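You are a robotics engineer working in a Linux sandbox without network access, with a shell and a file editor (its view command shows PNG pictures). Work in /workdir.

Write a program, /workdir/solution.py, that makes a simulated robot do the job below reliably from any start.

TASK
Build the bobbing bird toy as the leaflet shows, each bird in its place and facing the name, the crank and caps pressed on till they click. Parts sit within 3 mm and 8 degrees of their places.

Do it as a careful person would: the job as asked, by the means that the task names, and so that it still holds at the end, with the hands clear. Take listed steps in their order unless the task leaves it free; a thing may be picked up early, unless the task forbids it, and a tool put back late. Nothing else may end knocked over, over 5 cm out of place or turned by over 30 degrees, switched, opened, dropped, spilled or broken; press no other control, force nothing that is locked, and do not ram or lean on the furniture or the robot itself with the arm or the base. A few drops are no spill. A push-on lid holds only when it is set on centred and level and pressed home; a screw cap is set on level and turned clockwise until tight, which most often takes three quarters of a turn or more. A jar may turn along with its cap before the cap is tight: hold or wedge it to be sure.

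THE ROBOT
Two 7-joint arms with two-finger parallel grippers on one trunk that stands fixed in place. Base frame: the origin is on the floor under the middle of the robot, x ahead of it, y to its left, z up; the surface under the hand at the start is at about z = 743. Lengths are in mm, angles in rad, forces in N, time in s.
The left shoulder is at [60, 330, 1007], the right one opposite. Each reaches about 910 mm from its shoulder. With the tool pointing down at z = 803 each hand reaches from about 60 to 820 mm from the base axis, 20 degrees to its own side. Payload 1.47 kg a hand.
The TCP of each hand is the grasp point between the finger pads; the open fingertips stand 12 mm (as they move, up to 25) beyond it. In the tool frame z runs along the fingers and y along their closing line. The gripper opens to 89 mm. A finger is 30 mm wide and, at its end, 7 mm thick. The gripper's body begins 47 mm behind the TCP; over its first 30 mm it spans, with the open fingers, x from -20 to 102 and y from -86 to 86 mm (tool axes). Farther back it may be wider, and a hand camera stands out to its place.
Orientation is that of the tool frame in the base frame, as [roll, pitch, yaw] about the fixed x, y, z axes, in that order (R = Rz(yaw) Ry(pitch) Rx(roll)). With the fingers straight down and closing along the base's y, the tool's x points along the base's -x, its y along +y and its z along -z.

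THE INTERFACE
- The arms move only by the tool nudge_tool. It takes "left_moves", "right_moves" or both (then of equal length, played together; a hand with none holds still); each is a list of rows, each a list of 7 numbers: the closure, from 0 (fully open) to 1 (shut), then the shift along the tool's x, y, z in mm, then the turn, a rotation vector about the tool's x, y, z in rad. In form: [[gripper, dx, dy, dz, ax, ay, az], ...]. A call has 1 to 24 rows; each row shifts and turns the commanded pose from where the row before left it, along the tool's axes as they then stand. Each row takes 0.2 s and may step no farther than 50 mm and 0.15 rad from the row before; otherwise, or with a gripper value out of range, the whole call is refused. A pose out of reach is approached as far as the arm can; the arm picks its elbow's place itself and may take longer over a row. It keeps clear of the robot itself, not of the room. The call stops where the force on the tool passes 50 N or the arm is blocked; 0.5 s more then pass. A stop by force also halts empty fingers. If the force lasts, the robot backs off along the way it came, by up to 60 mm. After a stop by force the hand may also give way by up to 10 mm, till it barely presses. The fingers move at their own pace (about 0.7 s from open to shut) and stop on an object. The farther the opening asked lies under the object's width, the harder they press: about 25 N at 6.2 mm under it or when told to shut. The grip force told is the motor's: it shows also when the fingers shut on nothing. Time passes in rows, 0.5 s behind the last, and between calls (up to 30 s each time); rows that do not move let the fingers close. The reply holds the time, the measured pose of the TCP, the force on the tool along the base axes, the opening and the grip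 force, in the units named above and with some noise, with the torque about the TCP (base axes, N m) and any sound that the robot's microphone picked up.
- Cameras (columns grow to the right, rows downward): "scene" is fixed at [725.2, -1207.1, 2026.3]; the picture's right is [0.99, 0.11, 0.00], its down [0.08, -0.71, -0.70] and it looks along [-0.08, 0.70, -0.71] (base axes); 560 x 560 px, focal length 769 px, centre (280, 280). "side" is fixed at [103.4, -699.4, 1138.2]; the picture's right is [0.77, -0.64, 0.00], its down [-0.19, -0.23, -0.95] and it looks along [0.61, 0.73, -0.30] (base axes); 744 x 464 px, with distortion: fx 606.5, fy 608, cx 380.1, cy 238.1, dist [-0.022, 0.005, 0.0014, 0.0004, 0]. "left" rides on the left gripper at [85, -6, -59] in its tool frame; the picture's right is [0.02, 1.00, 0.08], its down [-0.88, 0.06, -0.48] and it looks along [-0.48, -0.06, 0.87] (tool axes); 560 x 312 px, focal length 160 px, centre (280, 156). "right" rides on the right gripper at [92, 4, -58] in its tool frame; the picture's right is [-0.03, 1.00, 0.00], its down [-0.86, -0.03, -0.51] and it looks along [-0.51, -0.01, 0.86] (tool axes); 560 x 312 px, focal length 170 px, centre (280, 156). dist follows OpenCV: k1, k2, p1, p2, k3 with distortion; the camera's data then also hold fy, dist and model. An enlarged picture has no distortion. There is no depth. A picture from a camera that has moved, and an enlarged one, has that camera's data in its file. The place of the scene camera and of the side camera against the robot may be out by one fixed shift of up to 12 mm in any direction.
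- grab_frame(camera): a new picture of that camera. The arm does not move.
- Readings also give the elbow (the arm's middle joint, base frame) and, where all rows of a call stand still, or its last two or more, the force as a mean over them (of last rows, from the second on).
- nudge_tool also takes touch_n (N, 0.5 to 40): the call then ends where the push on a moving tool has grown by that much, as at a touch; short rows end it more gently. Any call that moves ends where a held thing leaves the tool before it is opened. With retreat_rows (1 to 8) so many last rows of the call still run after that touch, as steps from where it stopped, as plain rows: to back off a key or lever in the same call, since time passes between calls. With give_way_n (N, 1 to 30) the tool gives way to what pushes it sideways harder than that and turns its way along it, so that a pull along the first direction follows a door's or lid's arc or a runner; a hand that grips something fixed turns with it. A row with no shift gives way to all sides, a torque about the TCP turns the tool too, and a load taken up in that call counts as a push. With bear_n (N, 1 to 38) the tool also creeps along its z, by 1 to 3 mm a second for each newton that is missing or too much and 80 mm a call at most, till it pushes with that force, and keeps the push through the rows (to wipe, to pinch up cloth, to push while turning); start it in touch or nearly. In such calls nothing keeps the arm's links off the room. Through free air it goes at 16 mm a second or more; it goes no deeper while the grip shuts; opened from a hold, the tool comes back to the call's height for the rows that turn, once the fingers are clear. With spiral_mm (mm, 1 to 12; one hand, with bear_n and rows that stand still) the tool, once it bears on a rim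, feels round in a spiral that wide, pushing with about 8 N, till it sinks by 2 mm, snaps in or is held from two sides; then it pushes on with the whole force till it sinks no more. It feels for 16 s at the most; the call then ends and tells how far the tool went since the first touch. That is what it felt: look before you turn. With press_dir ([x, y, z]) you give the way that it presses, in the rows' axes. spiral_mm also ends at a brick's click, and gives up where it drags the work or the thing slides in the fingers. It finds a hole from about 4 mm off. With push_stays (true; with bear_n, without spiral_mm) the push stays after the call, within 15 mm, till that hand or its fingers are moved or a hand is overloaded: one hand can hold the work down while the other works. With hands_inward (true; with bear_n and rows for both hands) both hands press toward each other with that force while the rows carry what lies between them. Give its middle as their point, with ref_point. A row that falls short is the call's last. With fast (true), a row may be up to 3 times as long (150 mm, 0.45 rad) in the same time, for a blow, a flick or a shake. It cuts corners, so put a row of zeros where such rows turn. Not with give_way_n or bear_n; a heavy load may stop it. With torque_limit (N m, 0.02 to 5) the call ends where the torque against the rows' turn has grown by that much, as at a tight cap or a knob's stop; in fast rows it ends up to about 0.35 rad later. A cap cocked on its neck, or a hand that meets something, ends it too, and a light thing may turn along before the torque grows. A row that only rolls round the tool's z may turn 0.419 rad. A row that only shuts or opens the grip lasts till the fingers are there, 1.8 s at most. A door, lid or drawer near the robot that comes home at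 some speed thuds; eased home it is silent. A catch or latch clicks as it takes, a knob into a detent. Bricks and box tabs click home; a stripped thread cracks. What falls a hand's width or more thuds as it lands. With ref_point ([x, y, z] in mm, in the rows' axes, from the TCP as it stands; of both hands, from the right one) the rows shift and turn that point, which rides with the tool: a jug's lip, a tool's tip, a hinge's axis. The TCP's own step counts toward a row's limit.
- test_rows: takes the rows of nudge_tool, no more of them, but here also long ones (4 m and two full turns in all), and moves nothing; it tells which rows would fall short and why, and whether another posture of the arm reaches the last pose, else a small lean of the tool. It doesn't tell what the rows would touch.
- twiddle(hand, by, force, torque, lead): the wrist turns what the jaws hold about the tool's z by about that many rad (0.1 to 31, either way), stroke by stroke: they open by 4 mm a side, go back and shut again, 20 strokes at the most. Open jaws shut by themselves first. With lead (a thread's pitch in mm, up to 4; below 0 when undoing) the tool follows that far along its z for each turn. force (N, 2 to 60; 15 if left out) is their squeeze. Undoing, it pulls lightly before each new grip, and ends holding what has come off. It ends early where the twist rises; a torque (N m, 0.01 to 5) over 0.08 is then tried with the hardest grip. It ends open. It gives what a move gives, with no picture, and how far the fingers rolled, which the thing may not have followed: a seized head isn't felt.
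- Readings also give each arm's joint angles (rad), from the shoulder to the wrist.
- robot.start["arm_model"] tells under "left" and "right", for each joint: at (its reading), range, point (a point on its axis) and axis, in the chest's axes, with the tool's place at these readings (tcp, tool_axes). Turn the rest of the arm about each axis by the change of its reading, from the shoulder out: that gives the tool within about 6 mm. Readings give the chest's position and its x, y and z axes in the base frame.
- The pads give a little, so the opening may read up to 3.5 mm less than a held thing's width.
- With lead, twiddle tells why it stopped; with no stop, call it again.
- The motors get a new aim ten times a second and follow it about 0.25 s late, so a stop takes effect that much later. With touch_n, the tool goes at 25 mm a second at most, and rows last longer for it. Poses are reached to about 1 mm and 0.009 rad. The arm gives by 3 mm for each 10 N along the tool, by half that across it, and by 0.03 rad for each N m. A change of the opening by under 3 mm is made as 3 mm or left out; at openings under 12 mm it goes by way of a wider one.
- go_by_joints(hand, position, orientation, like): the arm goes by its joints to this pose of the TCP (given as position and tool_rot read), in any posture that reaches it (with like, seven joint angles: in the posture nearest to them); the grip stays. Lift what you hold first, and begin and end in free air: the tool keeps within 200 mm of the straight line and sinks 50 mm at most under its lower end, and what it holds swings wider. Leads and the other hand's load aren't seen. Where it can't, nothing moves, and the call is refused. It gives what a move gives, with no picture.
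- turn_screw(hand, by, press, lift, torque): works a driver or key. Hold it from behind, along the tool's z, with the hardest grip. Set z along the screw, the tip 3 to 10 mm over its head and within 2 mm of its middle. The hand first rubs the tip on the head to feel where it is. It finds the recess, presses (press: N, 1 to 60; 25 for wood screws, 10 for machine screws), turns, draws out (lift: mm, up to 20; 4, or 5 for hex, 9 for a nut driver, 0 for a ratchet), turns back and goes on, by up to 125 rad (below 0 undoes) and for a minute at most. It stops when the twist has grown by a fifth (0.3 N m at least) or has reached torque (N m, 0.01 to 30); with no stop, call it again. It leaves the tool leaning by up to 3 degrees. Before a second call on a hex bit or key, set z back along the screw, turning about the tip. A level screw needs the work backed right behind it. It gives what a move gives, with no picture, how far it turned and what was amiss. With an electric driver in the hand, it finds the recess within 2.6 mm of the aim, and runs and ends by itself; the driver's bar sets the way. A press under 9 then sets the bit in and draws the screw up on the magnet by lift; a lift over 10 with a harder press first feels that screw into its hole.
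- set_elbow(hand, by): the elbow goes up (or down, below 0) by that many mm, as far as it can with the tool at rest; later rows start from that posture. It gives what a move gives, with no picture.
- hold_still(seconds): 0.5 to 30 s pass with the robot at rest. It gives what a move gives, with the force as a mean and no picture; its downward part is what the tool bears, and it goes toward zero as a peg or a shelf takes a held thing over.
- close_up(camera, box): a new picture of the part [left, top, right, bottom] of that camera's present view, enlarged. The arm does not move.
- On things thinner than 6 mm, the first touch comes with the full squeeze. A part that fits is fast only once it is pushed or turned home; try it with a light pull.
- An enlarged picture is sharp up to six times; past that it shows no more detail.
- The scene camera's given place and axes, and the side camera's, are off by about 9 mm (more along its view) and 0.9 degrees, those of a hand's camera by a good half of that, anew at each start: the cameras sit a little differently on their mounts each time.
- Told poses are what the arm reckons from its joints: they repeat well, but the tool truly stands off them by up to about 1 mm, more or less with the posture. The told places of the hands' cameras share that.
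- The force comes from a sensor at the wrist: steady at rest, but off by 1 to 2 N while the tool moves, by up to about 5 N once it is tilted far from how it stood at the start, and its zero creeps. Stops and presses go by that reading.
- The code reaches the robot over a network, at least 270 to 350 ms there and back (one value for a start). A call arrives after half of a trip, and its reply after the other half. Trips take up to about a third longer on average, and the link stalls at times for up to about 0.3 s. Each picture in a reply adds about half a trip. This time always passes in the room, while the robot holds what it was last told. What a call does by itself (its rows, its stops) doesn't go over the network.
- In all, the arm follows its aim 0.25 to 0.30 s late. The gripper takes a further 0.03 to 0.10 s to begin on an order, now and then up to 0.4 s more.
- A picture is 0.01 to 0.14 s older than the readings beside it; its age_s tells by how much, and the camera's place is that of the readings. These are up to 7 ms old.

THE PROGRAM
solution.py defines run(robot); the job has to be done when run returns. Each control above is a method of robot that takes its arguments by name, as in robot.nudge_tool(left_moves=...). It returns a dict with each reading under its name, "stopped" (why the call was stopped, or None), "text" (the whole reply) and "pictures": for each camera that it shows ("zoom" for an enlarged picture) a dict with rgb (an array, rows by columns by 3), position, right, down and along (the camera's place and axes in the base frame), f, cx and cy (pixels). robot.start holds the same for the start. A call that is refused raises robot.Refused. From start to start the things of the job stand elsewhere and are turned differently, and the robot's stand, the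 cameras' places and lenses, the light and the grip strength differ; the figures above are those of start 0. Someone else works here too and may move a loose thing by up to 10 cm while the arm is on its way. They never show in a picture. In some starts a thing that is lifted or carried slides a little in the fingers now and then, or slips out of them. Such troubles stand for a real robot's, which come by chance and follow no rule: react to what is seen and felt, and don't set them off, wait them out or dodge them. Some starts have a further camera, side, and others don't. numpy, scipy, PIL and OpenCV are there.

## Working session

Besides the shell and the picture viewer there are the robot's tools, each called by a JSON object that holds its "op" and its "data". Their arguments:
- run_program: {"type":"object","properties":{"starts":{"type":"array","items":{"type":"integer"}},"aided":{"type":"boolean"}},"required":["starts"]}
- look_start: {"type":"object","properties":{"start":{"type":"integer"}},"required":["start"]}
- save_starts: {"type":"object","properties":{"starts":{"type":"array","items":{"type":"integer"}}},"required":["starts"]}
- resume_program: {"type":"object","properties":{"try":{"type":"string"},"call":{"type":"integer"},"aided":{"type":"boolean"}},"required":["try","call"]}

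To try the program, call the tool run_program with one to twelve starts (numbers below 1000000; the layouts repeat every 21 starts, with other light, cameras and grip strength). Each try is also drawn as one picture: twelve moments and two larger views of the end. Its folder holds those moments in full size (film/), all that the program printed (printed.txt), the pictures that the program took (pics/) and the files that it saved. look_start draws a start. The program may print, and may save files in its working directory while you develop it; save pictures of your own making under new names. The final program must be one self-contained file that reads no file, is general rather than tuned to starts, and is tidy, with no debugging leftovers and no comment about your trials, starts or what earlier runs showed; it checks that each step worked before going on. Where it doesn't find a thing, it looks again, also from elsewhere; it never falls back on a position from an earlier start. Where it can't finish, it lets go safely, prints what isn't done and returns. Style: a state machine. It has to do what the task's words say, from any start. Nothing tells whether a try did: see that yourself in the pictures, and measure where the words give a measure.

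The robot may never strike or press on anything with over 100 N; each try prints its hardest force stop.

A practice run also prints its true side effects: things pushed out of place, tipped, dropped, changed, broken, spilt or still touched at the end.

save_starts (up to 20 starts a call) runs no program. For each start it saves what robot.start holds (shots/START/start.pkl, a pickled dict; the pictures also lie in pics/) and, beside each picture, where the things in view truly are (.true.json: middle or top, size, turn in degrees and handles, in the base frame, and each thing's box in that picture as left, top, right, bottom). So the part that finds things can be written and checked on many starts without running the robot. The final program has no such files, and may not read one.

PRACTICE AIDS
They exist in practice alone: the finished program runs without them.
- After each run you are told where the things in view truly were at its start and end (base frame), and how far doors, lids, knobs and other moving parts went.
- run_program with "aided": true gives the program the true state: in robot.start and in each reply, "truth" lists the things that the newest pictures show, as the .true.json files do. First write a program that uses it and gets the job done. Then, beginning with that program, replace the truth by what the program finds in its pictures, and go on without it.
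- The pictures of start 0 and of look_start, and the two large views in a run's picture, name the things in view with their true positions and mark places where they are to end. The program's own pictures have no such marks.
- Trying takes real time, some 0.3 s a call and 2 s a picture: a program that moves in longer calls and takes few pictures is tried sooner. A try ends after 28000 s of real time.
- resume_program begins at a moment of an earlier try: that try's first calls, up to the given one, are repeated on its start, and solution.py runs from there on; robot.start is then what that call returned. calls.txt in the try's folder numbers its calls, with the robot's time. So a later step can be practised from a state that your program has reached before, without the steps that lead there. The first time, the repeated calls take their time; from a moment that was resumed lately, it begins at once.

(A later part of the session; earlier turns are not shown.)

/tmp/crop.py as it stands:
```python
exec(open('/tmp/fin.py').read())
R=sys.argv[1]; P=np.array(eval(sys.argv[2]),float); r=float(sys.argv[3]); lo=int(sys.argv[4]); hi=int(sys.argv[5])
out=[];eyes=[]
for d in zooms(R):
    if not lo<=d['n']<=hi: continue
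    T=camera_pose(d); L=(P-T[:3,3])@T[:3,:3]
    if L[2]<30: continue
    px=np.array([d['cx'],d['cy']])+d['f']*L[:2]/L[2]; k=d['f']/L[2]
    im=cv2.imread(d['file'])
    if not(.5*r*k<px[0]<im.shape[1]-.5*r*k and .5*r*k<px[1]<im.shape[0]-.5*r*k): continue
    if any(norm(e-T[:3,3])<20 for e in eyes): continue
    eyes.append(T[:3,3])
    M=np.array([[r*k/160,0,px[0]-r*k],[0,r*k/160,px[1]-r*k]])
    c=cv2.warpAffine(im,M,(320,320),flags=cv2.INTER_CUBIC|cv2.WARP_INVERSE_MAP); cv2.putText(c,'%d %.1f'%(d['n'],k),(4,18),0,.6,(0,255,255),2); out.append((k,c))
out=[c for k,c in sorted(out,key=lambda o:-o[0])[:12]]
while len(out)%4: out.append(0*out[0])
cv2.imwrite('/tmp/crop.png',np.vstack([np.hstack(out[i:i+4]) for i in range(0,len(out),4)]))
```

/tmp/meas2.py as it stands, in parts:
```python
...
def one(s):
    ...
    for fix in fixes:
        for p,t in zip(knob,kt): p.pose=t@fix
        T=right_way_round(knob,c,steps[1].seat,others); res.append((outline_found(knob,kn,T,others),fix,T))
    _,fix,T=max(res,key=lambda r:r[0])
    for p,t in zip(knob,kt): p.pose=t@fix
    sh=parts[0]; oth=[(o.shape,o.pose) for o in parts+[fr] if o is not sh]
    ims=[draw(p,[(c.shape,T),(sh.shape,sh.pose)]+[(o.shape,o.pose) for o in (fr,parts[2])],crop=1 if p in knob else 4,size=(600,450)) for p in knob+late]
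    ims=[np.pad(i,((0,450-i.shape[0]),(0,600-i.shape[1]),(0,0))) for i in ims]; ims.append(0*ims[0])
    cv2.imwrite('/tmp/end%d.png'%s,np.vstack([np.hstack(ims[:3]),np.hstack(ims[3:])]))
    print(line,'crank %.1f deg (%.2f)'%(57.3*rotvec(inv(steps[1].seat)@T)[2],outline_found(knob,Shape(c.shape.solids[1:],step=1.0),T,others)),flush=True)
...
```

```bash
cd /workdir && cp solution.py /tmp/solution_029.py && rm -rf /tmp/src_029 && cp -r src /tmp/src_029 && cat > /tmp/chk029.py <<'E'
import numpy as np
D={200:((606,-116,803,69),(608,-113,799),(607,-116,833),(645,-15,798),[(617,-31,851),(559,-187,851)],[(589,-162,846),(606,-116,841),(624,-70,842)],[(585,-161,889,69),(602,-115,884,69),(623,-69,885,69)]),
201:((652,12,811,90),(652,15,807),(652,12,841),(651,120,806),[(633,-71,859),(632,94,859)],[(653,-36,854),(652,12,850),(652,61,849)],[(651,-37,897,90),(648,12,892,90),(652,61,892,90)]),
203:((573,-25,789,-102),(572,-28,786),(573,-26,818),(551,-128,785),[(575,-108,836),(608,50,836)],[(573,-25,827),(582,21,831),(563,-72,827)],[(585,20,873,-102),(577,-26,869,-102),(564,-73,869,-102)]),
204:((598,-4,795,-91),(598,-7,792),(598,-4,824),(597,-109,791),[(618,77,842),(616,-85,842)],[(598,44,837),(597,-52,833),(598,-4,833)],[(600,44,879,-91),(602,-4,875,-90),(599,-52,875,-91)]),
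205:((616,53,794,-90),(617,50,790),(617,53,824),(618,-58,789),[(636,138,843),(637,-31,843)],[(617,54,833),(616,104,838),(617,4,833)],[(617,104,882,-90),(620,53,877,-90),(617,4,877,-90)]),
206:((573,-99,802,58),(575,-96,798),(573,-98,831),(630,-10,797),[(600,-21,849),(514,-157,849)],[(599,-58,839),(548,-138,844),(573,-99,839)],[(545,-136,885,58),(569,-96,881,58),(598,-57,881,58)]),
207:((585,-23,803,-89),(586,-26,800),(585,-23,832),(587,-129,799),[(603,58,850),(605,-104,850)],[(584,24,845),(586,-23,841),(585,-71,841)],[(585,24,887,-90),(588,-23,883,-90),(586,-70,883,-89)]),
208:((563,-26,789,-107),(562,-29,786),(563,-26,818),(532,-125,785),[(605,44,836),(557,-108,836)],[(577,18,831),(563,-26,827),(549,-70,827)],[(581,17,872,-107),(567,-28,868,-108),(550,-71,868,-107)]),
209:((553,150,800,107),(553,153,797),(553,150,829),(523,248,796),[(559,69,846),(512,220,846)],[(567,105,842),(553,149,837),(540,194,837)],[(563,104,882,107),(549,149,878,107),(537,194,878,107)]),
210:((615,-105,803,89),(614,-102,799),(615,-105,832),(616,1,798),[(597,-24,850),(594,-186,850)],[(616,-58,840),(615,-153,845),(614,-105,841)],[(613,-153,887,89),(610,-105,882,89),(615,-58,883,89)]),
211:((650,100,789,-49),(652,97,786),(650,100,818),(718,22,785),[(612,172,835),(716,53,835)],[(620,134,830),(651,100,826),(680,65,826)],[(620,135,871,-49),(653,103,867,-49),(681,65,867,-49)])}
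E
sed -n '/^ph=/,$p' /tmp/chk.py | grep -v placeholder >> /tmp/chk029.py; python /tmp/chk029.py; python /tmp/meas2.py 029; sed -e 's/026/029/g; s/^cv2.imwrite/rows+=[0*rows[0]]*(12-len(rows))\ncv2.imwrite/' /tmp/order026.py > /tmp/order029.py; python /tmp/order029.py; python /tmp/crop.py runs/029_start202/ 701,-367,749 75 270 2000; cat src/e_arm.py; sed -n 296,306p src/i_job.py
```

```text
200 scale 0.999 [1.4 1.  0.4 1.3 1.1 0.7 1.  0.7 1.3 1.9 1.9] [0, 0, 0]
201 scale 0.994 [1.4 0.4 1.  0.8 0.9 1.1 0.3 0.9 1.5 1.6 2.4] [0, 0, 0]
203 scale 0.973 [2.1 1.  1.1 0.6 0.5 1.  0.1 0.6 1.  1.9 1.8] [0, 0, 0]
204 scale 0.975 [2.1 0.  1.6 0.9 0.7 1.  0.  0.5 1.3 1.7 0.7] [0, 1, 0]
205 scale 1.018 [1.8 1.  2.  0.9 1.4 1.3 1.6 1.4 2.  1.6 1.6] [0, 0, 0]
206 scale 0.968 [1.  1.  1.3 0.5 0.5 1.1 0.7 1.5 2.1 2.7 2. ] [0, 0, 0]
207 scale 0.974 [2.3 0.  1.  0.7 0.9 0.6 1.  0.9 1.6 0.8 2.3] [-1, -1, 0]
208 scale 0.961 [2.  0.4 1.3 1.1 0.7 1.  0.5 1.1 2.4 2.3 1.7] [0, -1, 0]
209 scale 0.952 [2.2 0.7 1.3 0.8 0.5 1.  1.  0.7 1.7 1.9 0.4] [0, 0, 0]
210 scale 0.973 [1.6 0.  0.9 1.  0.7 1.  1.  1.1 1.3 2.7 1.7] [0, 0, 0]
211 scale 0.951 [1.9 0.7 0.9 0.6 0.6 1.1 1.  0.5 2.  2.  1.9] [0, 0, 0]
200 scale 1.000 0.95 | r [-0.3  1.7 -0.4] 1.7 mm (socket 0.9) 2.1 deg | w [-0.1  1.6  0.3] 1.7 mm (socket 0.6) 2.9 deg | g [ 0.5 -1.4  0.2] 1.5 mm (socket 1.2) 0.9 deg | crank -3.1 deg (0.95)
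201 scale 0.998 0.83 | r [ 0.4 -1.   0.1] 1.1 mm (socket 1.1) 0.2 deg | w [0.7 1.9 0.6] 2.1 mm (socket 1.3) 2.7 deg | g [ 0.1 -2.1  0.2] 2.1 mm (socket 1.3) 1.9 deg | crank 4.0 deg (0.95)
204 scale 0.974 0.90 | r [-0.  -1.  -0.6] 1.1 mm (socket 0.9) 0.7 deg | w [0.5 1.5 0.2] 1.6 mm (socket 0.9) 2.1 deg | g [ 0.4 -0.6 -0.2] 0.8 mm (socket 0.7) 0.6 deg | crank 1.4 deg (0.98)
203 scale 0.970 0.93 | r [ 0.1 -0.7 -0.4] 0.8 mm (socket 0.9) 0.2 deg | w [ 0.2  2.  -0.2] 2.0 mm (socket 1.1) 2.5 deg | g [ 0.6 -1.3 -0.3] 1.5 mm (socket 1.3) 0.9 deg | crank -1.2 deg (0.97)
205 scale 1.023 0.93 | r [-0.4 -2.  -0.6] 2.2 mm (socket 1.6) 1.6 deg | w [-0.2  1.3  0.1] 1.3 mm (socket 0.7) 1.5 deg | g [-0.5 -2.1 -0.6] 2.3 mm (socket 1.4) 2.1 deg | crank 0.4 deg (0.99)
206 scale 0.973 0.97 | r [ 0.9  1.1 -0.9] 1.7 mm (socket 1.4) 1.6 deg | w [-0.1  2.1 -0. ] 2.1 mm (socket 1.0) 2.7 deg | g [ 0.7 -1.  -0.4] 1.2 mm (socket 1.1) 0.7 deg | crank -0.2 deg (0.98)
207 scale 0.972 0.94 | r [ 0.1 -2.5  0.2] 2.5 mm (socket 1.5) 2.3 deg | w [-0.5  0.1  0.5] 0.7 mm (socket 0.7) 0.2 deg | g [-0.4 -2.4  0.1] 2.4 mm (socket 1.6) 1.9 deg | crank -0.8 deg (1.00)
208 scale 0.957 0.87 | r [ 0.1  1.9 -0.4] 2.0 mm (socket 0.9) 2.6 deg | w [0.3 1.6 0.2] 1.6 mm (socket 0.6) 2.7 deg | g [-0.6 -1.8 -0.1] 1.9 mm (socket 1.5) 1.3 deg | crank -0.8 deg (0.99)
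209 scale 0.951 0.97 | r [-0.2  1.8 -0.8] 2.0 mm (socket 1.3) 1.9 deg | w [-0.2  2.2 -0.5] 2.2 mm (socket 1.1) 2.8 deg | g [ 0.   0.1 -0.6] 0.6 mm (socket 0.6) 0.6 deg | crank 3.2 deg (0.98)
210 scale 0.978 0.93 | r [-0.3 -1.7 -0.6] 1.8 mm (socket 1.3) 1.4 deg | w [-0.3  1.7 -0.2] 1.8 mm (socket 1.0) 1.9 deg | g [-0.3 -2.1 -0.5] 2.2 mm (socket 1.4) 2.0 deg | crank -0.5 deg (0.99)
211 scale 0.948 0.96 | r [ 0.  -1.9  0.7] 2.0 mm (socket 1.3) 2.0 deg | w [0.  1.7 0.3] 1.7 mm (socket 0.9) 2.3 deg | g [ 0.2 -1.5  0.7] 1.6 mm (socket 1.0) 1.9 deg | crank -0.8 deg (0.98)

# --------------------------------------------------------------------------- arms

UPPER_ARM, UPPER_BEND, FOREARM, FOREARM_BEND = 297.7, 0.1773, 351.2, 0.2225
WRIST_OFFSET, WRIST_RADIUS, TOOL_LENGTH, WIDEST_GAP = 76.0, 65, 247.0, 88.9
JOINT_GIVE = np.array([0.3, 0.7, 1.7, 1.3, 0.3, 0.6, 3.0]) / 1e6  # rad for each N mm


def solve_joints(shoulder, tool):
    """For tool poses: the joint angles (elbow up, signs of the right arm), the strain and points in the wrist.

    The strain is 0 well inside the arm's range and above 1 where the pose should not be asked for.
    """
    axis, x_axis = tool[..., :3, 2], tool[..., :3, 0]
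    flange = tool[..., :3, 3] - TOOL_LENGTH * axis - shoulder
    hinge = unit(np.cross(Z, flange))
    for _ in range(8):
        out = unit(np.cross(axis, hinge))
        wrist = flange - WRIST_OFFSET * out
        span = np.clip(norm(wrist), 100, UPPER_ARM + FOREARM - 0.1)
        slope = angle_between(Z, wrist)
        lean = slope - np.arccos((UPPER_ARM ** 2 + span ** 2 - FOREARM ** 2) / (2 * UPPER_ARM * span)) - UPPER_BEND
        dip = slope + np.arccos((FOREARM ** 2 + span ** 2 - UPPER_ARM ** 2) / (2 * FOREARM * span)) + FOREARM_BEND
        ahead = unit(wrist * [1, 1, 0])
        side = np.cross(Z, ahead)
        forearm = np.sin(dip)[..., None] * ahead + np.cos(dip)[..., None] * Z
        hinge, last_hinge = unit(np.cross(forearm, axis)), hinge
    swivel = np.arctan2(dot(np.cross(side, hinge), forearm), dot(side, hinge))
    nod = angle_between(forearm, axis)
    roll = np.arctan2(dot(np.cross(out, x_axis), axis), dot(out, x_axis))
    joints = np.stack([np.arctan2(ahead[..., 1], ahead[..., 0]), lean, 0 * lean, dip - lean, swivel, nod, roll], -1)
    strain = np.max([0 * lean, (norm(wrist) - 590) / 48, (300 - norm(wrist[..., :2])) / 100, (0.6 - nod) / 0.35,
                     (abs(swivel) - 1.1) / 0.35, (abs(roll) - 2.7) / 0.32, norm(hinge - last_hinge) / 0.01], axis=0)
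    return joints, strain, shoulder + np.stack([flange, wrist, wrist - 100 * forearm], -2)


def arm_places(shoulder, joints):
    """The tool's pose at some joint angles, and balls (middle, radius) that enclose the arm."""
    upper = shift(*shoulder) @ turn(Z * joints[0]) @ turn(Y * joints[1]) @ turn(Z * joints[2]) @ shift(52.5, 0, 293)
    fore = upper @ turn(Y * joints[3]) @ shift(-77.5, 0, 342.5) @ turn(Z * joints[4])
    tool = fore @ turn(Y * joints[5]) @ shift(-WRIST_OFFSET, 0, TOOL_LENGTH) @ turn(Z * (joints[6] + np.pi))
    balls = [(*upper[:3, 3], 100), (*fore[:3, 3], 75)]
    balls += [(*apply(fore, (0, 0, -back)), 70) for back in (70, 140, 210, 280)]
    balls += [(*apply(tool, (0, 0, -back)), 55) for back in (120, 165, 210, 255)]
    balls += [(*apply(tool, middle), 45) for middle in ((0, 0, -5), (0, 50, -60), (0, -50, -60), (85, 0, -75))]
    return tool, np.array(balls)


def fingertip(gap):
    """How far the fingertips stand beyond the TCP at an opening."""
    return np.sqrt(55.0 ** 2 - (gap / 2 - 9) ** 2) - 29.9


def hand_bulk(gap, mount):
    """The gripper at an opening, with its camera, in the tool's axes."""
    tip, half, solids = fingertip(gap), gap / 2, []
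    for side in (-1, 1):
        for width, ys, zs in ((16, (0, 7), (-42, 0)), (13, (5, 12), (-42, -11)), (16, (1, 20), (-56, -38))):
            solids.append(box((-width, width), side * (half + np.array(ys)), tip + np.array(zs)))
        links = [(half + 4, tip - 46), (half + 20, tip - 42), (half + 34, tip - 56), (64 + half / 2, -50 - half / 4),
                 (64 + half / 2, -64 - half / 4), (50, -100), (15, -80)]
        solids.append(Solid([(x, side * y, z) for x in (-16, 16) for y, z in links]))
    solids.append(Solid([(a * x, b * y, z) for a in (-1, 1) for b in (-1, 1)
                         for x, y, z in ((20, 55, -36), (38, 52, -125), (38, 40, -150))]))
    solids += [box((-64, -30), (-22, 22), (-140, -78)), lathe([(55, -150), (55, -200)], None, sides=8)]
    camera = box((-15, 15), (-15, 15), (-28, 4)).moved(mount)
    root = box((25, 40), (-8, 8), (-135, -112))
    solids += [camera, Solid(np.vstack([root.corners, (camera.corners + 2 * camera.centre) / 3]))]
    return Bulk(solids)


def straight_way(start, goal, count):
    """Evenly spaced poses that lead from one pose to another."""
    change = inv(start) @ goal
    return [start @ shift(*change[:3, 3] * share) @ turn(rotvec(change) * share)
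            for share in np.arange(1, count + 1) / count]


def play(ways, **options):
    """One call that takes one hand, or both, through poses: a row for each."""
    moves = {}
    for arm, way in ways.items():
        changes = inv(np.array([arm.aim, *way[:-1]])) @ way
        rows = np.c_[np.full(len(way), arm.closure), changes[:, :3, 3], rotvec(changes)]
        moves[arm.side + "_moves"] = rows.tolist()
    reply = next(iter(ways)).robot.nudge_tool(**moves, **options)
    for arm, way in ways.items():
        arm.note(reply)
        if arm.stopped:
            passed = [pose for pair in zip([arm.aim, *way], way) for pose in straight_way(*pair, 30)]
            arm.aim = min(passed, key=lambda pose: np.sum(((pose - arm.pose) * [50, 50, 50, 1]) ** 2))
        else:
            arm.aim = way[-1]
        if norm(arm.force) < 4 and norm((arm.aim - arm.pose)[:3, 3]) > 6:
            LOG("AIM LOST", (arm.aim - arm.pose)[:3, 3])
            arm.aim = arm.pose


class Trouble(Exception):
    """A step did not go as it should."""


class Arm:
    """One arm, with its gripper and its camera. pose is where the tool is, aim where it is told to be."""

    def __init__(self, robot, side):
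        start = robot.start
        self.robot, self.side, self.sign = robot, side, 1 if side == "left" else -1
        self.mirror = np.array([-self.sign, 1] * 3 + [-self.sign])
        self.shoulder = np.add(start["chest position"], start["arm_model"][side]["point"][0])
        self.lens = Picture(start["pictures"][side], camera_pose(start["pictures"][side]))
        self.closure, self.load, self.mat_tint, self.clicks = 0.0, None, 0.0, 0
        self.mishaps = []  # tool poses at which something went wrong
        self.note(start)
        self.aim = self.pose
        self.told_mount = inv(self.pose) @ self.lens.pose
        self.set_mount(self.told_mount)

    def set_mount(self, mount):
        self.mount, self.hands = mount, {}

    def hand(self, gap):
        """The gripper's bulk at an opening, and points all over it."""
        gap = int(np.clip(round(gap), 0, WIDEST_GAP))
        if gap not in self.hands:
            bulk = hand_bulk(gap, self.mount)
            points = [solid.corners for solid in bulk.solids]
            for solid in bulk.solids:
                skin, normals = solid.skin_samples(5.5)
                points += [np.array(solid.edge_samples(8))[:, :3], solid.skin_samples(20)[0],
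                           skin[(skin[:, 2] > -85) & (normals[:, 2] > -0.2)]]
            points = np.vstack(points)
            self.hands[gap] = bulk, points[bulk.distance(points) > -0.5]
        return self.hands[gap]

    def outer_points(self):
        """Points all over the gripper as it is now and over what it holds, in the tool's axes."""
        held = [apply(self.load.in_hand, self.load.shape.skin)] if self.load else []
        return np.vstack([self.hand(self.gap)[1], *held])

    def view_from(self, tool):
        """A stand-in for the picture from a tool pose, to tell what would be in view."""
        view = copy.copy(self.lens)
        view.pose, view.screens = tool @ self.mount, [(self.hand(self.gap)[0], tool)]
        if self.load:
            view.screens.append((self.load.shape, tool @ self.load.in_hand))
        return view

    def note(self, reply):
        self.pose = shift(*reply[self.side + "_position"])
        self.pose[:3, :3] = Rotation.from_euler("xyz", reply[self.side + "_tool_rot"]).as_matrix()
        self.joints = np.array(reply[self.side + "_joint angles"]) * self.mirror
        self.force, self.gap = np.array(reply[self.side + "_ft_force"]), reply[self.side + "_finger_gap"]
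        self.stopped = reply["stopped"]
        self.clicks += any(sound in str(reply.get("heard")) for sound in ("snap", "click"))
        if self.load:
            self.load.pose = self.pose @ self.load.in_hand

    def strain(self, poses, terrain=None):
        """How awkward tool poses are for the arm; infinite where its wrist would meet a terrain."""
        _, strain, wrists = solve_joints(self.shoulder, poses)
        return np.where(terrain.clears(wrists, WRIST_RADIUS), strain, np.inf) if terrain else strain

    def raised(self, pose, level):
        """A pose lifted to at least some height, and drawn toward the shoulder if it is then too far."""
        pose = shift(0, 0, max(level - pose[2, 3], 0)) @ pose
        inward = unit((self.shoulder - pose[:3, 3]) * [1, 1, 0])
        choices = np.array([shift(*inward * step) @ pose for step in range(0, 150, 5)])
        return choices[np.argmin(np.maximum(self.strain(choices), 1))]

    def pushing(self, pose, point, force):
        """The aim that keeps the tool in a pose although the arm gives as it pushes on a point."""
        tool, contact = arm_places(self.shoulder, self.joints)[0], apply(inv(pose), point)
        levers = [apply(arm_places(self.shoulder, self.joints + step)[0], contact) - apply(tool, contact)
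                  for step in np.eye(7) / 1e4]
        bent = arm_places(self.shoulder, self.joints + JOINT_GIVE * 1e4 * (levers @ force))[0]
        give = 0.15 * (force + pose[:3, 2] * (pose[:3, 2] @ force))
        twist = 3e-5 * np.cross(point - pose[:3, 3], force)
        return nudged(pose @ inv(tool) @ bent, [*give, *twist], (0, 0, 0))

    def glide(self, *goals, pace=30.0, **options):
        """Moves in straight lines through some poses, by so many mm a row."""
        way = []
        for start, goal in zip((self.aim, *goals), goals):
            change = inv(start) @ goal
            way += straight_way(start, goal, int(max(norm(change[:3, 3]) / pace, norm(rotvec(change)) / 0.1)) + 1)
        for first in range(0, len(way), 24):
            play({self: way[first:first + 24]}, **options)
            if self.stopped:
                break

    def move_to(self, *goals, **options):
        """Glides through free air."""
        self.glide(*goals, **options)
        if self.stopped:
            raise Trouble("the %s hand was stopped: %s" % (self.side, self.stopped))

    def settle_at(self, goal, point, way):
        """Goes to a pose and trims it till a point that rides with the tool is true across a way."""
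        aim = goal
        for allowed in (0.45, 0.55, 0.7, np.inf):
            self.move_to(aim, pace=10)
            error = point - apply(self.pose @ inv(goal), point)
            error -= way * (way @ error)
            LOG("settle", error, 1000 * rotvec(goal @ inv(self.pose)))
            if norm(error) < allowed:
                break
            aim = shift(*0.8 * error) @ aim

    def rock(self, pose, point, way, radius, twist):
        """Bears lightly on a point and circles and twists round it, so that a part caught on a rim slips in."""
        bearing, across = self.pushing(pose, point, 4 * way), radius * unit(np.cross(way, X + Y + Z))
        shares = np.minimum(4 * np.sin(np.linspace(0, np.pi, 17)) ** 2, 1)
        play({self: [shift(*apply(turn(way * (0.8 * row + 2 * radius)), share * across))
                     @ turn(way * twist * share * np.sin(row * np.pi / 8), point) @ bearing
                     for row, share in enumerate(shares)]})

    def swing_to(self, goal, joints=None, splits=2):
        """Goes by the joints. A wide or refused swing is made in halves, and at last the tool is led along it."""
        joints = solve_joints(self.shoulder, goal)[0] if joints is None else joints
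        way = np.array([arm_places(self.shoulder, between)[0] for between in np.linspace(self.joints, joints, 9)])
        first, middle, last = way[::4, :3, 3]
        made = False
        if norm(middle - (first + last) / 2) < 110 and middle[2] > min(first[2], last[2]) - 35:
            angles = Rotation.from_matrix(goal[:3, :3]).as_euler("xyz")
            with suppress(self.robot.Refused):
                self.note(self.robot.go_by_joints(hand=self.side, position=goal[:3, 3].tolist(),
                                                  orientation=angles.tolist(), like=(joints * self.mirror).tolist()))
                self.aim, made = self.pose if self.stopped else goal, True
        if not made and splits:
            self.swing_to(way[4], (self.joints + joints) / 2, splits - 1)
            self.swing_to(goal, joints, splits - 1)
        elif not made:
            self.glide(*way[1:-1], goal)
        if self.stopped:
            raise Trouble("the %s hand was stopped: %s" % (self.side, self.stopped))

    def set_gap(self, gap):
        self.closure = float(np.clip(1 - gap / WIDEST_GAP, 0, 1))
        play({self: [self.aim] * 2})

    def look(self, points, detail=0.0):
        """A picture of the part of the view that holds some points, with at least so many pixels a mm."""
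        lens, camera = self.lens, self.pose @ self.mount
        local = apply(inv(camera), points)
        pixels = lens.centre + 0.5 + lens.f * local[:, :2] / np.maximum(local[:, 2:], 20)
        low, high = np.clip([pixels.min(0), pixels.max(0)], 0, lens.size)
        zoom = np.clip(detail * np.median(local[:, 2]) / lens.f, 1, 6)
        tiles = np.maximum(np.ceil((high - low) * zoom / lens.size - 0.1), 1).astype(int)
        tile = lens.size / np.clip(np.min(tiles * lens.size / np.maximum(high - low, 1)), tiles.max(), 6)
        corner = np.clip((low + high - tiles * tile) / 2, 0, np.maximum(lens.size - tiles * tile, 0))
        shots = []
        for row, column in np.ndindex(tiles[1], tiles[0]):
            left_top = corner + tile * (column, row)
            box_ = np.minimum([left_top, left_top + tile], lens.size).ravel().tolist()
            shots.append(self.robot.close_up(camera=self.side, box=box_)["pictures"]["zoom"])
        rows = [np.hstack([shot["rgb"] for shot in shots[k:k + tiles[0]]]) for k in range(0, len(shots), tiles[0])]
        tool = camera_pose(shots[0]) @ inv(self.told_mount)
        return Picture({**shots[0], "rgb": np.vstack(rows)}, tool @ self.mount,
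                       [(self.hand(self.gap)[0], tool)], self.mat_tint)
            self.hold = hold if np.isfinite(hold.cost) else self.clearing_hold(parts[0])
            if self.hold:
                LOG("hold", self.hold.part.name, self.hold.cost, cramped, self.hold.arm.side, self.hold.tool[:3, 1:].T.ravel(), self.hold.set_down is not None and self.hold.set_down[:3, 2:].T.ravel())
                return State.APPROACH
        raise Trouble("no hand can take it from where it lies to its place")

    def clearing_hold(self, part):
        """A hold that moves what leaves the hands no room for a part: another part, or the toy itself."""
        bench, frame, start = self.bench, self.frame, self.frame.pose

        def possible_without(things):
```

View /tmp/crop.png

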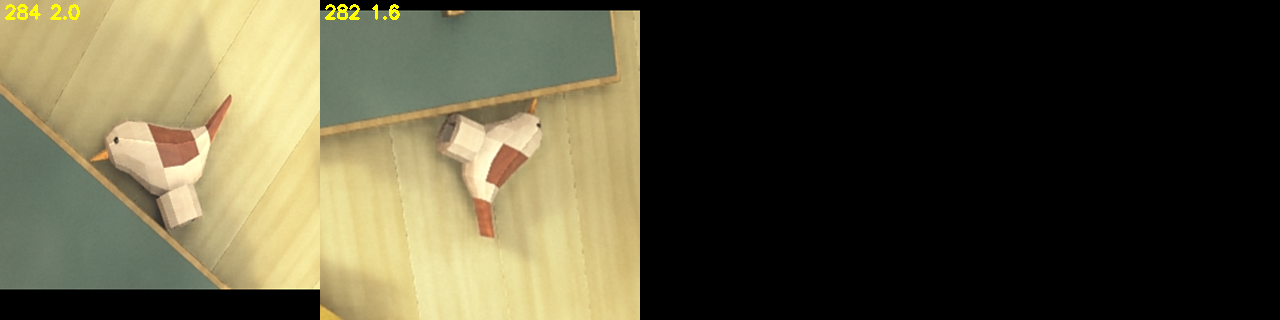

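View /tmp/order.png

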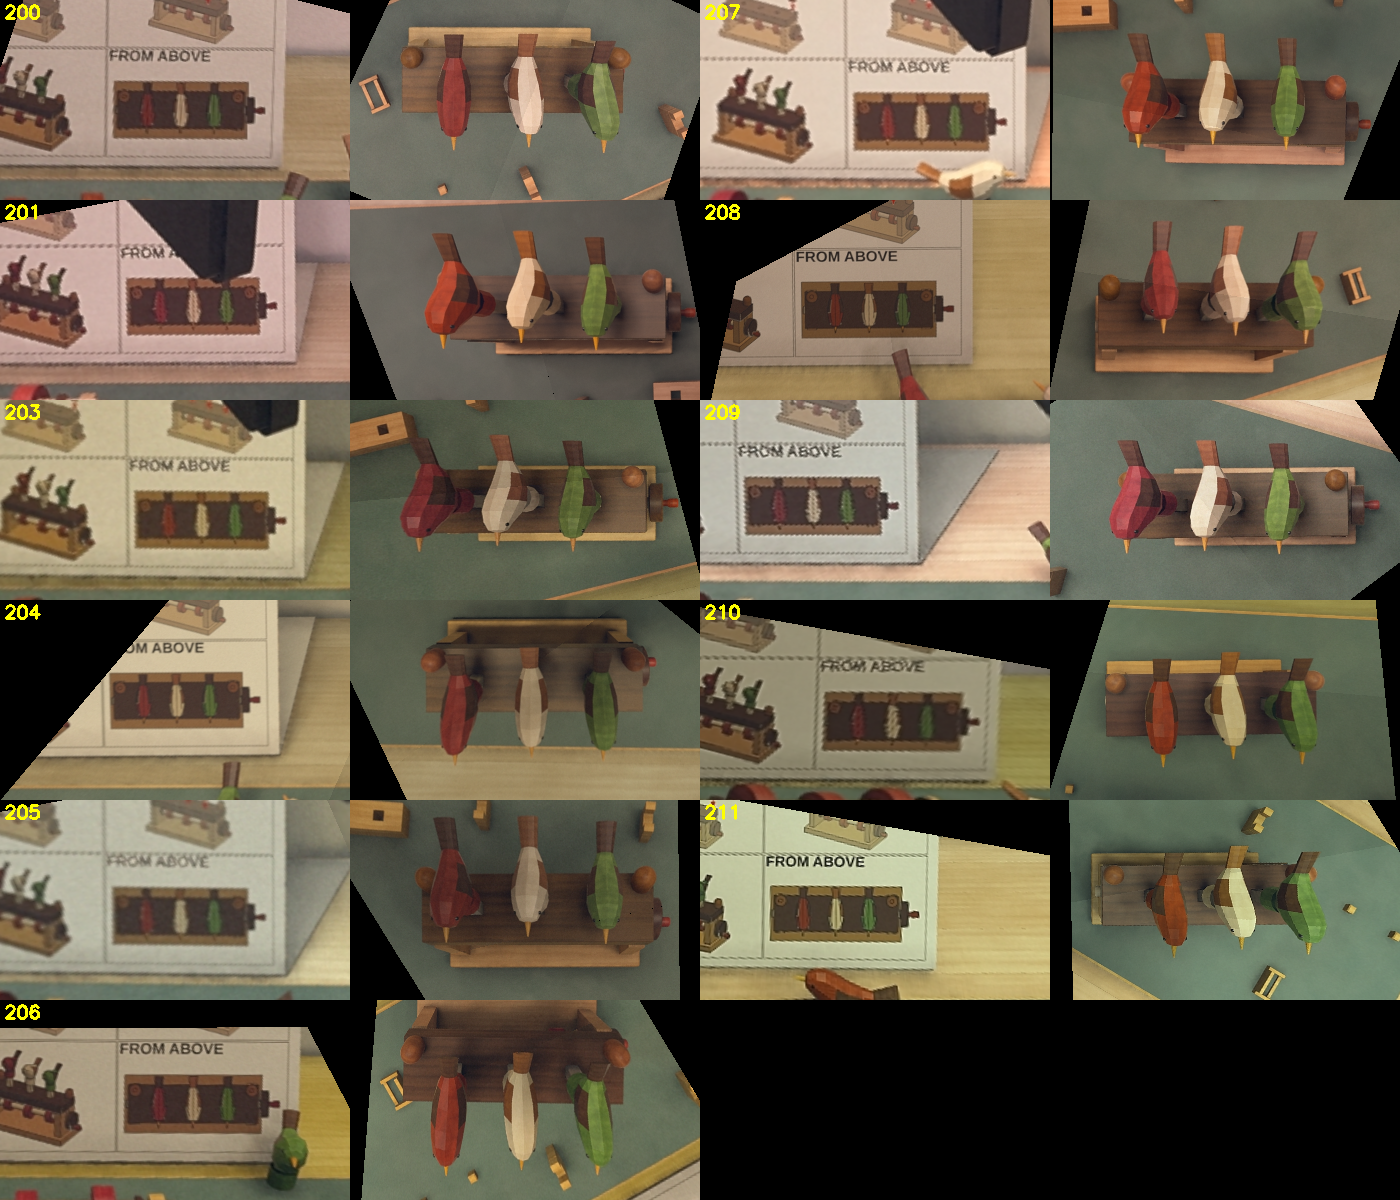

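{"op": "save_starts", "data": {"starts": [202,210]}}

```text
shots/202: start.pkl, pics/000_scene.true.json, pics/000_right.true.json, pics/000_left.true.json, pics/000_side.true.json
shots/210: start.pkl, pics/000_scene.true.json, pics/000_right.true.json, pics/000_left.true.json, pics/000_side.true.json
```

```bash
cd /workdir && cmp solution.py /tmp/solution_029.py && echo same && wc -l solution.py src/*.py && cat runs/029_start202/printed.txt | tail -40 && cat /tmp/mk181.py && cat /tmp/t13.py
```

```text
same
  2330 solution.py
    91 src/a_geom.py
   153 src/b_shape.py
   145 src/c_parts.py
   226 src/d_vision.py
   260 src/e_arm.py
   212 src/f_bench.py
   292 src/g_sight.py
   326 src/h_plan.py
   652 src/i_job.py
  4687 total
white bird: the right hand was stopped: stopped in row 6 (right hand): the held thing left the tool; the commanded pose is now the measured one
white bird: no hand can take it from where it lies to its place
white bird: no hand can take it from where it lies to its place
white bird: no hand can take it from where it lies to its place
white bird: no hand can take it from where it lies to its place
white bird: no hand can take it from where it lies to its place
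white bird: no hand can take it from where it lies to its place
white bird: no hand can take it from where it lies to its place
white bird: no hand can take it from where it lies to its place
Not done: white bird, green bird
import base64,zlib,subprocess
t=open('/tmp/fin.py').read().replace("dict(rec('024_start160')['start'])","pickle.load(open('/workdir/shots/181/start.pkl','rb'))").replace("job.prep=prep;","job.prep=prep; job.fixes=fixes; job.st=st;")
exec(t)
src=open('/tmp/t13.py').read(); exec(src[src.index("R='"):src.index('base=')])
idx=lambda p:None if p is None else b.parts.index(p)
K=dict(board=b.board,scale=b.scale,parts=[(p.kind,p.paint if p.kind=='bird' else None,p.pose,None) for p in b.parts],
  arms=[(a.mount@f,a.told_mount,a.mat_tint,1.0 if a.side=='right' else 0.0,None) for a,f in zip(b.arms,job.fixes)],goal=None,steps=[(s.name,idx(s.part),False) for s in job.steps],step=10,hold=None)
st=dict(job.st); st['pictures']={k:dict(v,rgb=np.zeros_like(np.asarray(v['rgb'],np.uint8))) for k,v in st['pictures'].items() if k in('left','right')}
blob=base64.b64encode(zlib.compress(pickle.dumps((st,K)))).decode(); state='RECOVER'
m=open('/workdir/dev/mkresume.py').read(); exec(m[m.index("code='''"):])
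exec(open('/tmp/fin.py').read())
R='/workdir/runs/026_start181/'; job=job_after_calibration(R); b=job.bench
F=turn(Z*np.radians(-86)); F[:3,3]=643,-1,job.frame.pose[2,3]; job.frame.pose=F
job.steps=building_steps(job.frame,['red','pale','green'],b.scale)
for st in job.steps[:-1]:
    st.part=[p for p in b.parts if p.name==st.name and p.pose is None][0]; st.part.pose=st.seat
bird=job.missing()[0]; S=[g for g in job.S if g[0]['n']>=326][:24]
base=list(bird.undersides); _s=sightings
def sightings(*a):
    out=_s(*a); print('   ',[(round(float(s),2),apply(q,bird.shape.centre).round().tolist(),q[2,:3].round(2).tolist()) for s,q in out[:2]]); return out
def stop(): raise Trouble
job.look_all_over=stop
for name,groups in (('first',S[:3]),('all over right',S[6:9]),("again",S[12:15])):
    P=[job.prep(g,1) for g in groups]; print(name,[g[0]['n'] for g in groups],[p.eye.round() for p in P])
    for u in (base,):
        bird.undersides=u; bird.pose=None; t=time.time()
        with suppress(Trouble): job.seek(P)
        print(len(u),'%.1f s'%(time.time()-t))
bird.undersides=base[:3]+[Z]
if bird.pose is not None:
    for k in range(5):
        t=time.time(); st=job.plan(); h=job.hold; print(st,time.time()-t)
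        if h.set_down is None: break
        h.part.pose=h.set_down; dz=apply(bird.pose,bird.shape.corners)[:,2].min()-b.board[2,3]; print('dz',dz,h.width,bird.pose[2,:3]); bird.pose=shift(0,0,-dz)@bird.pose
```

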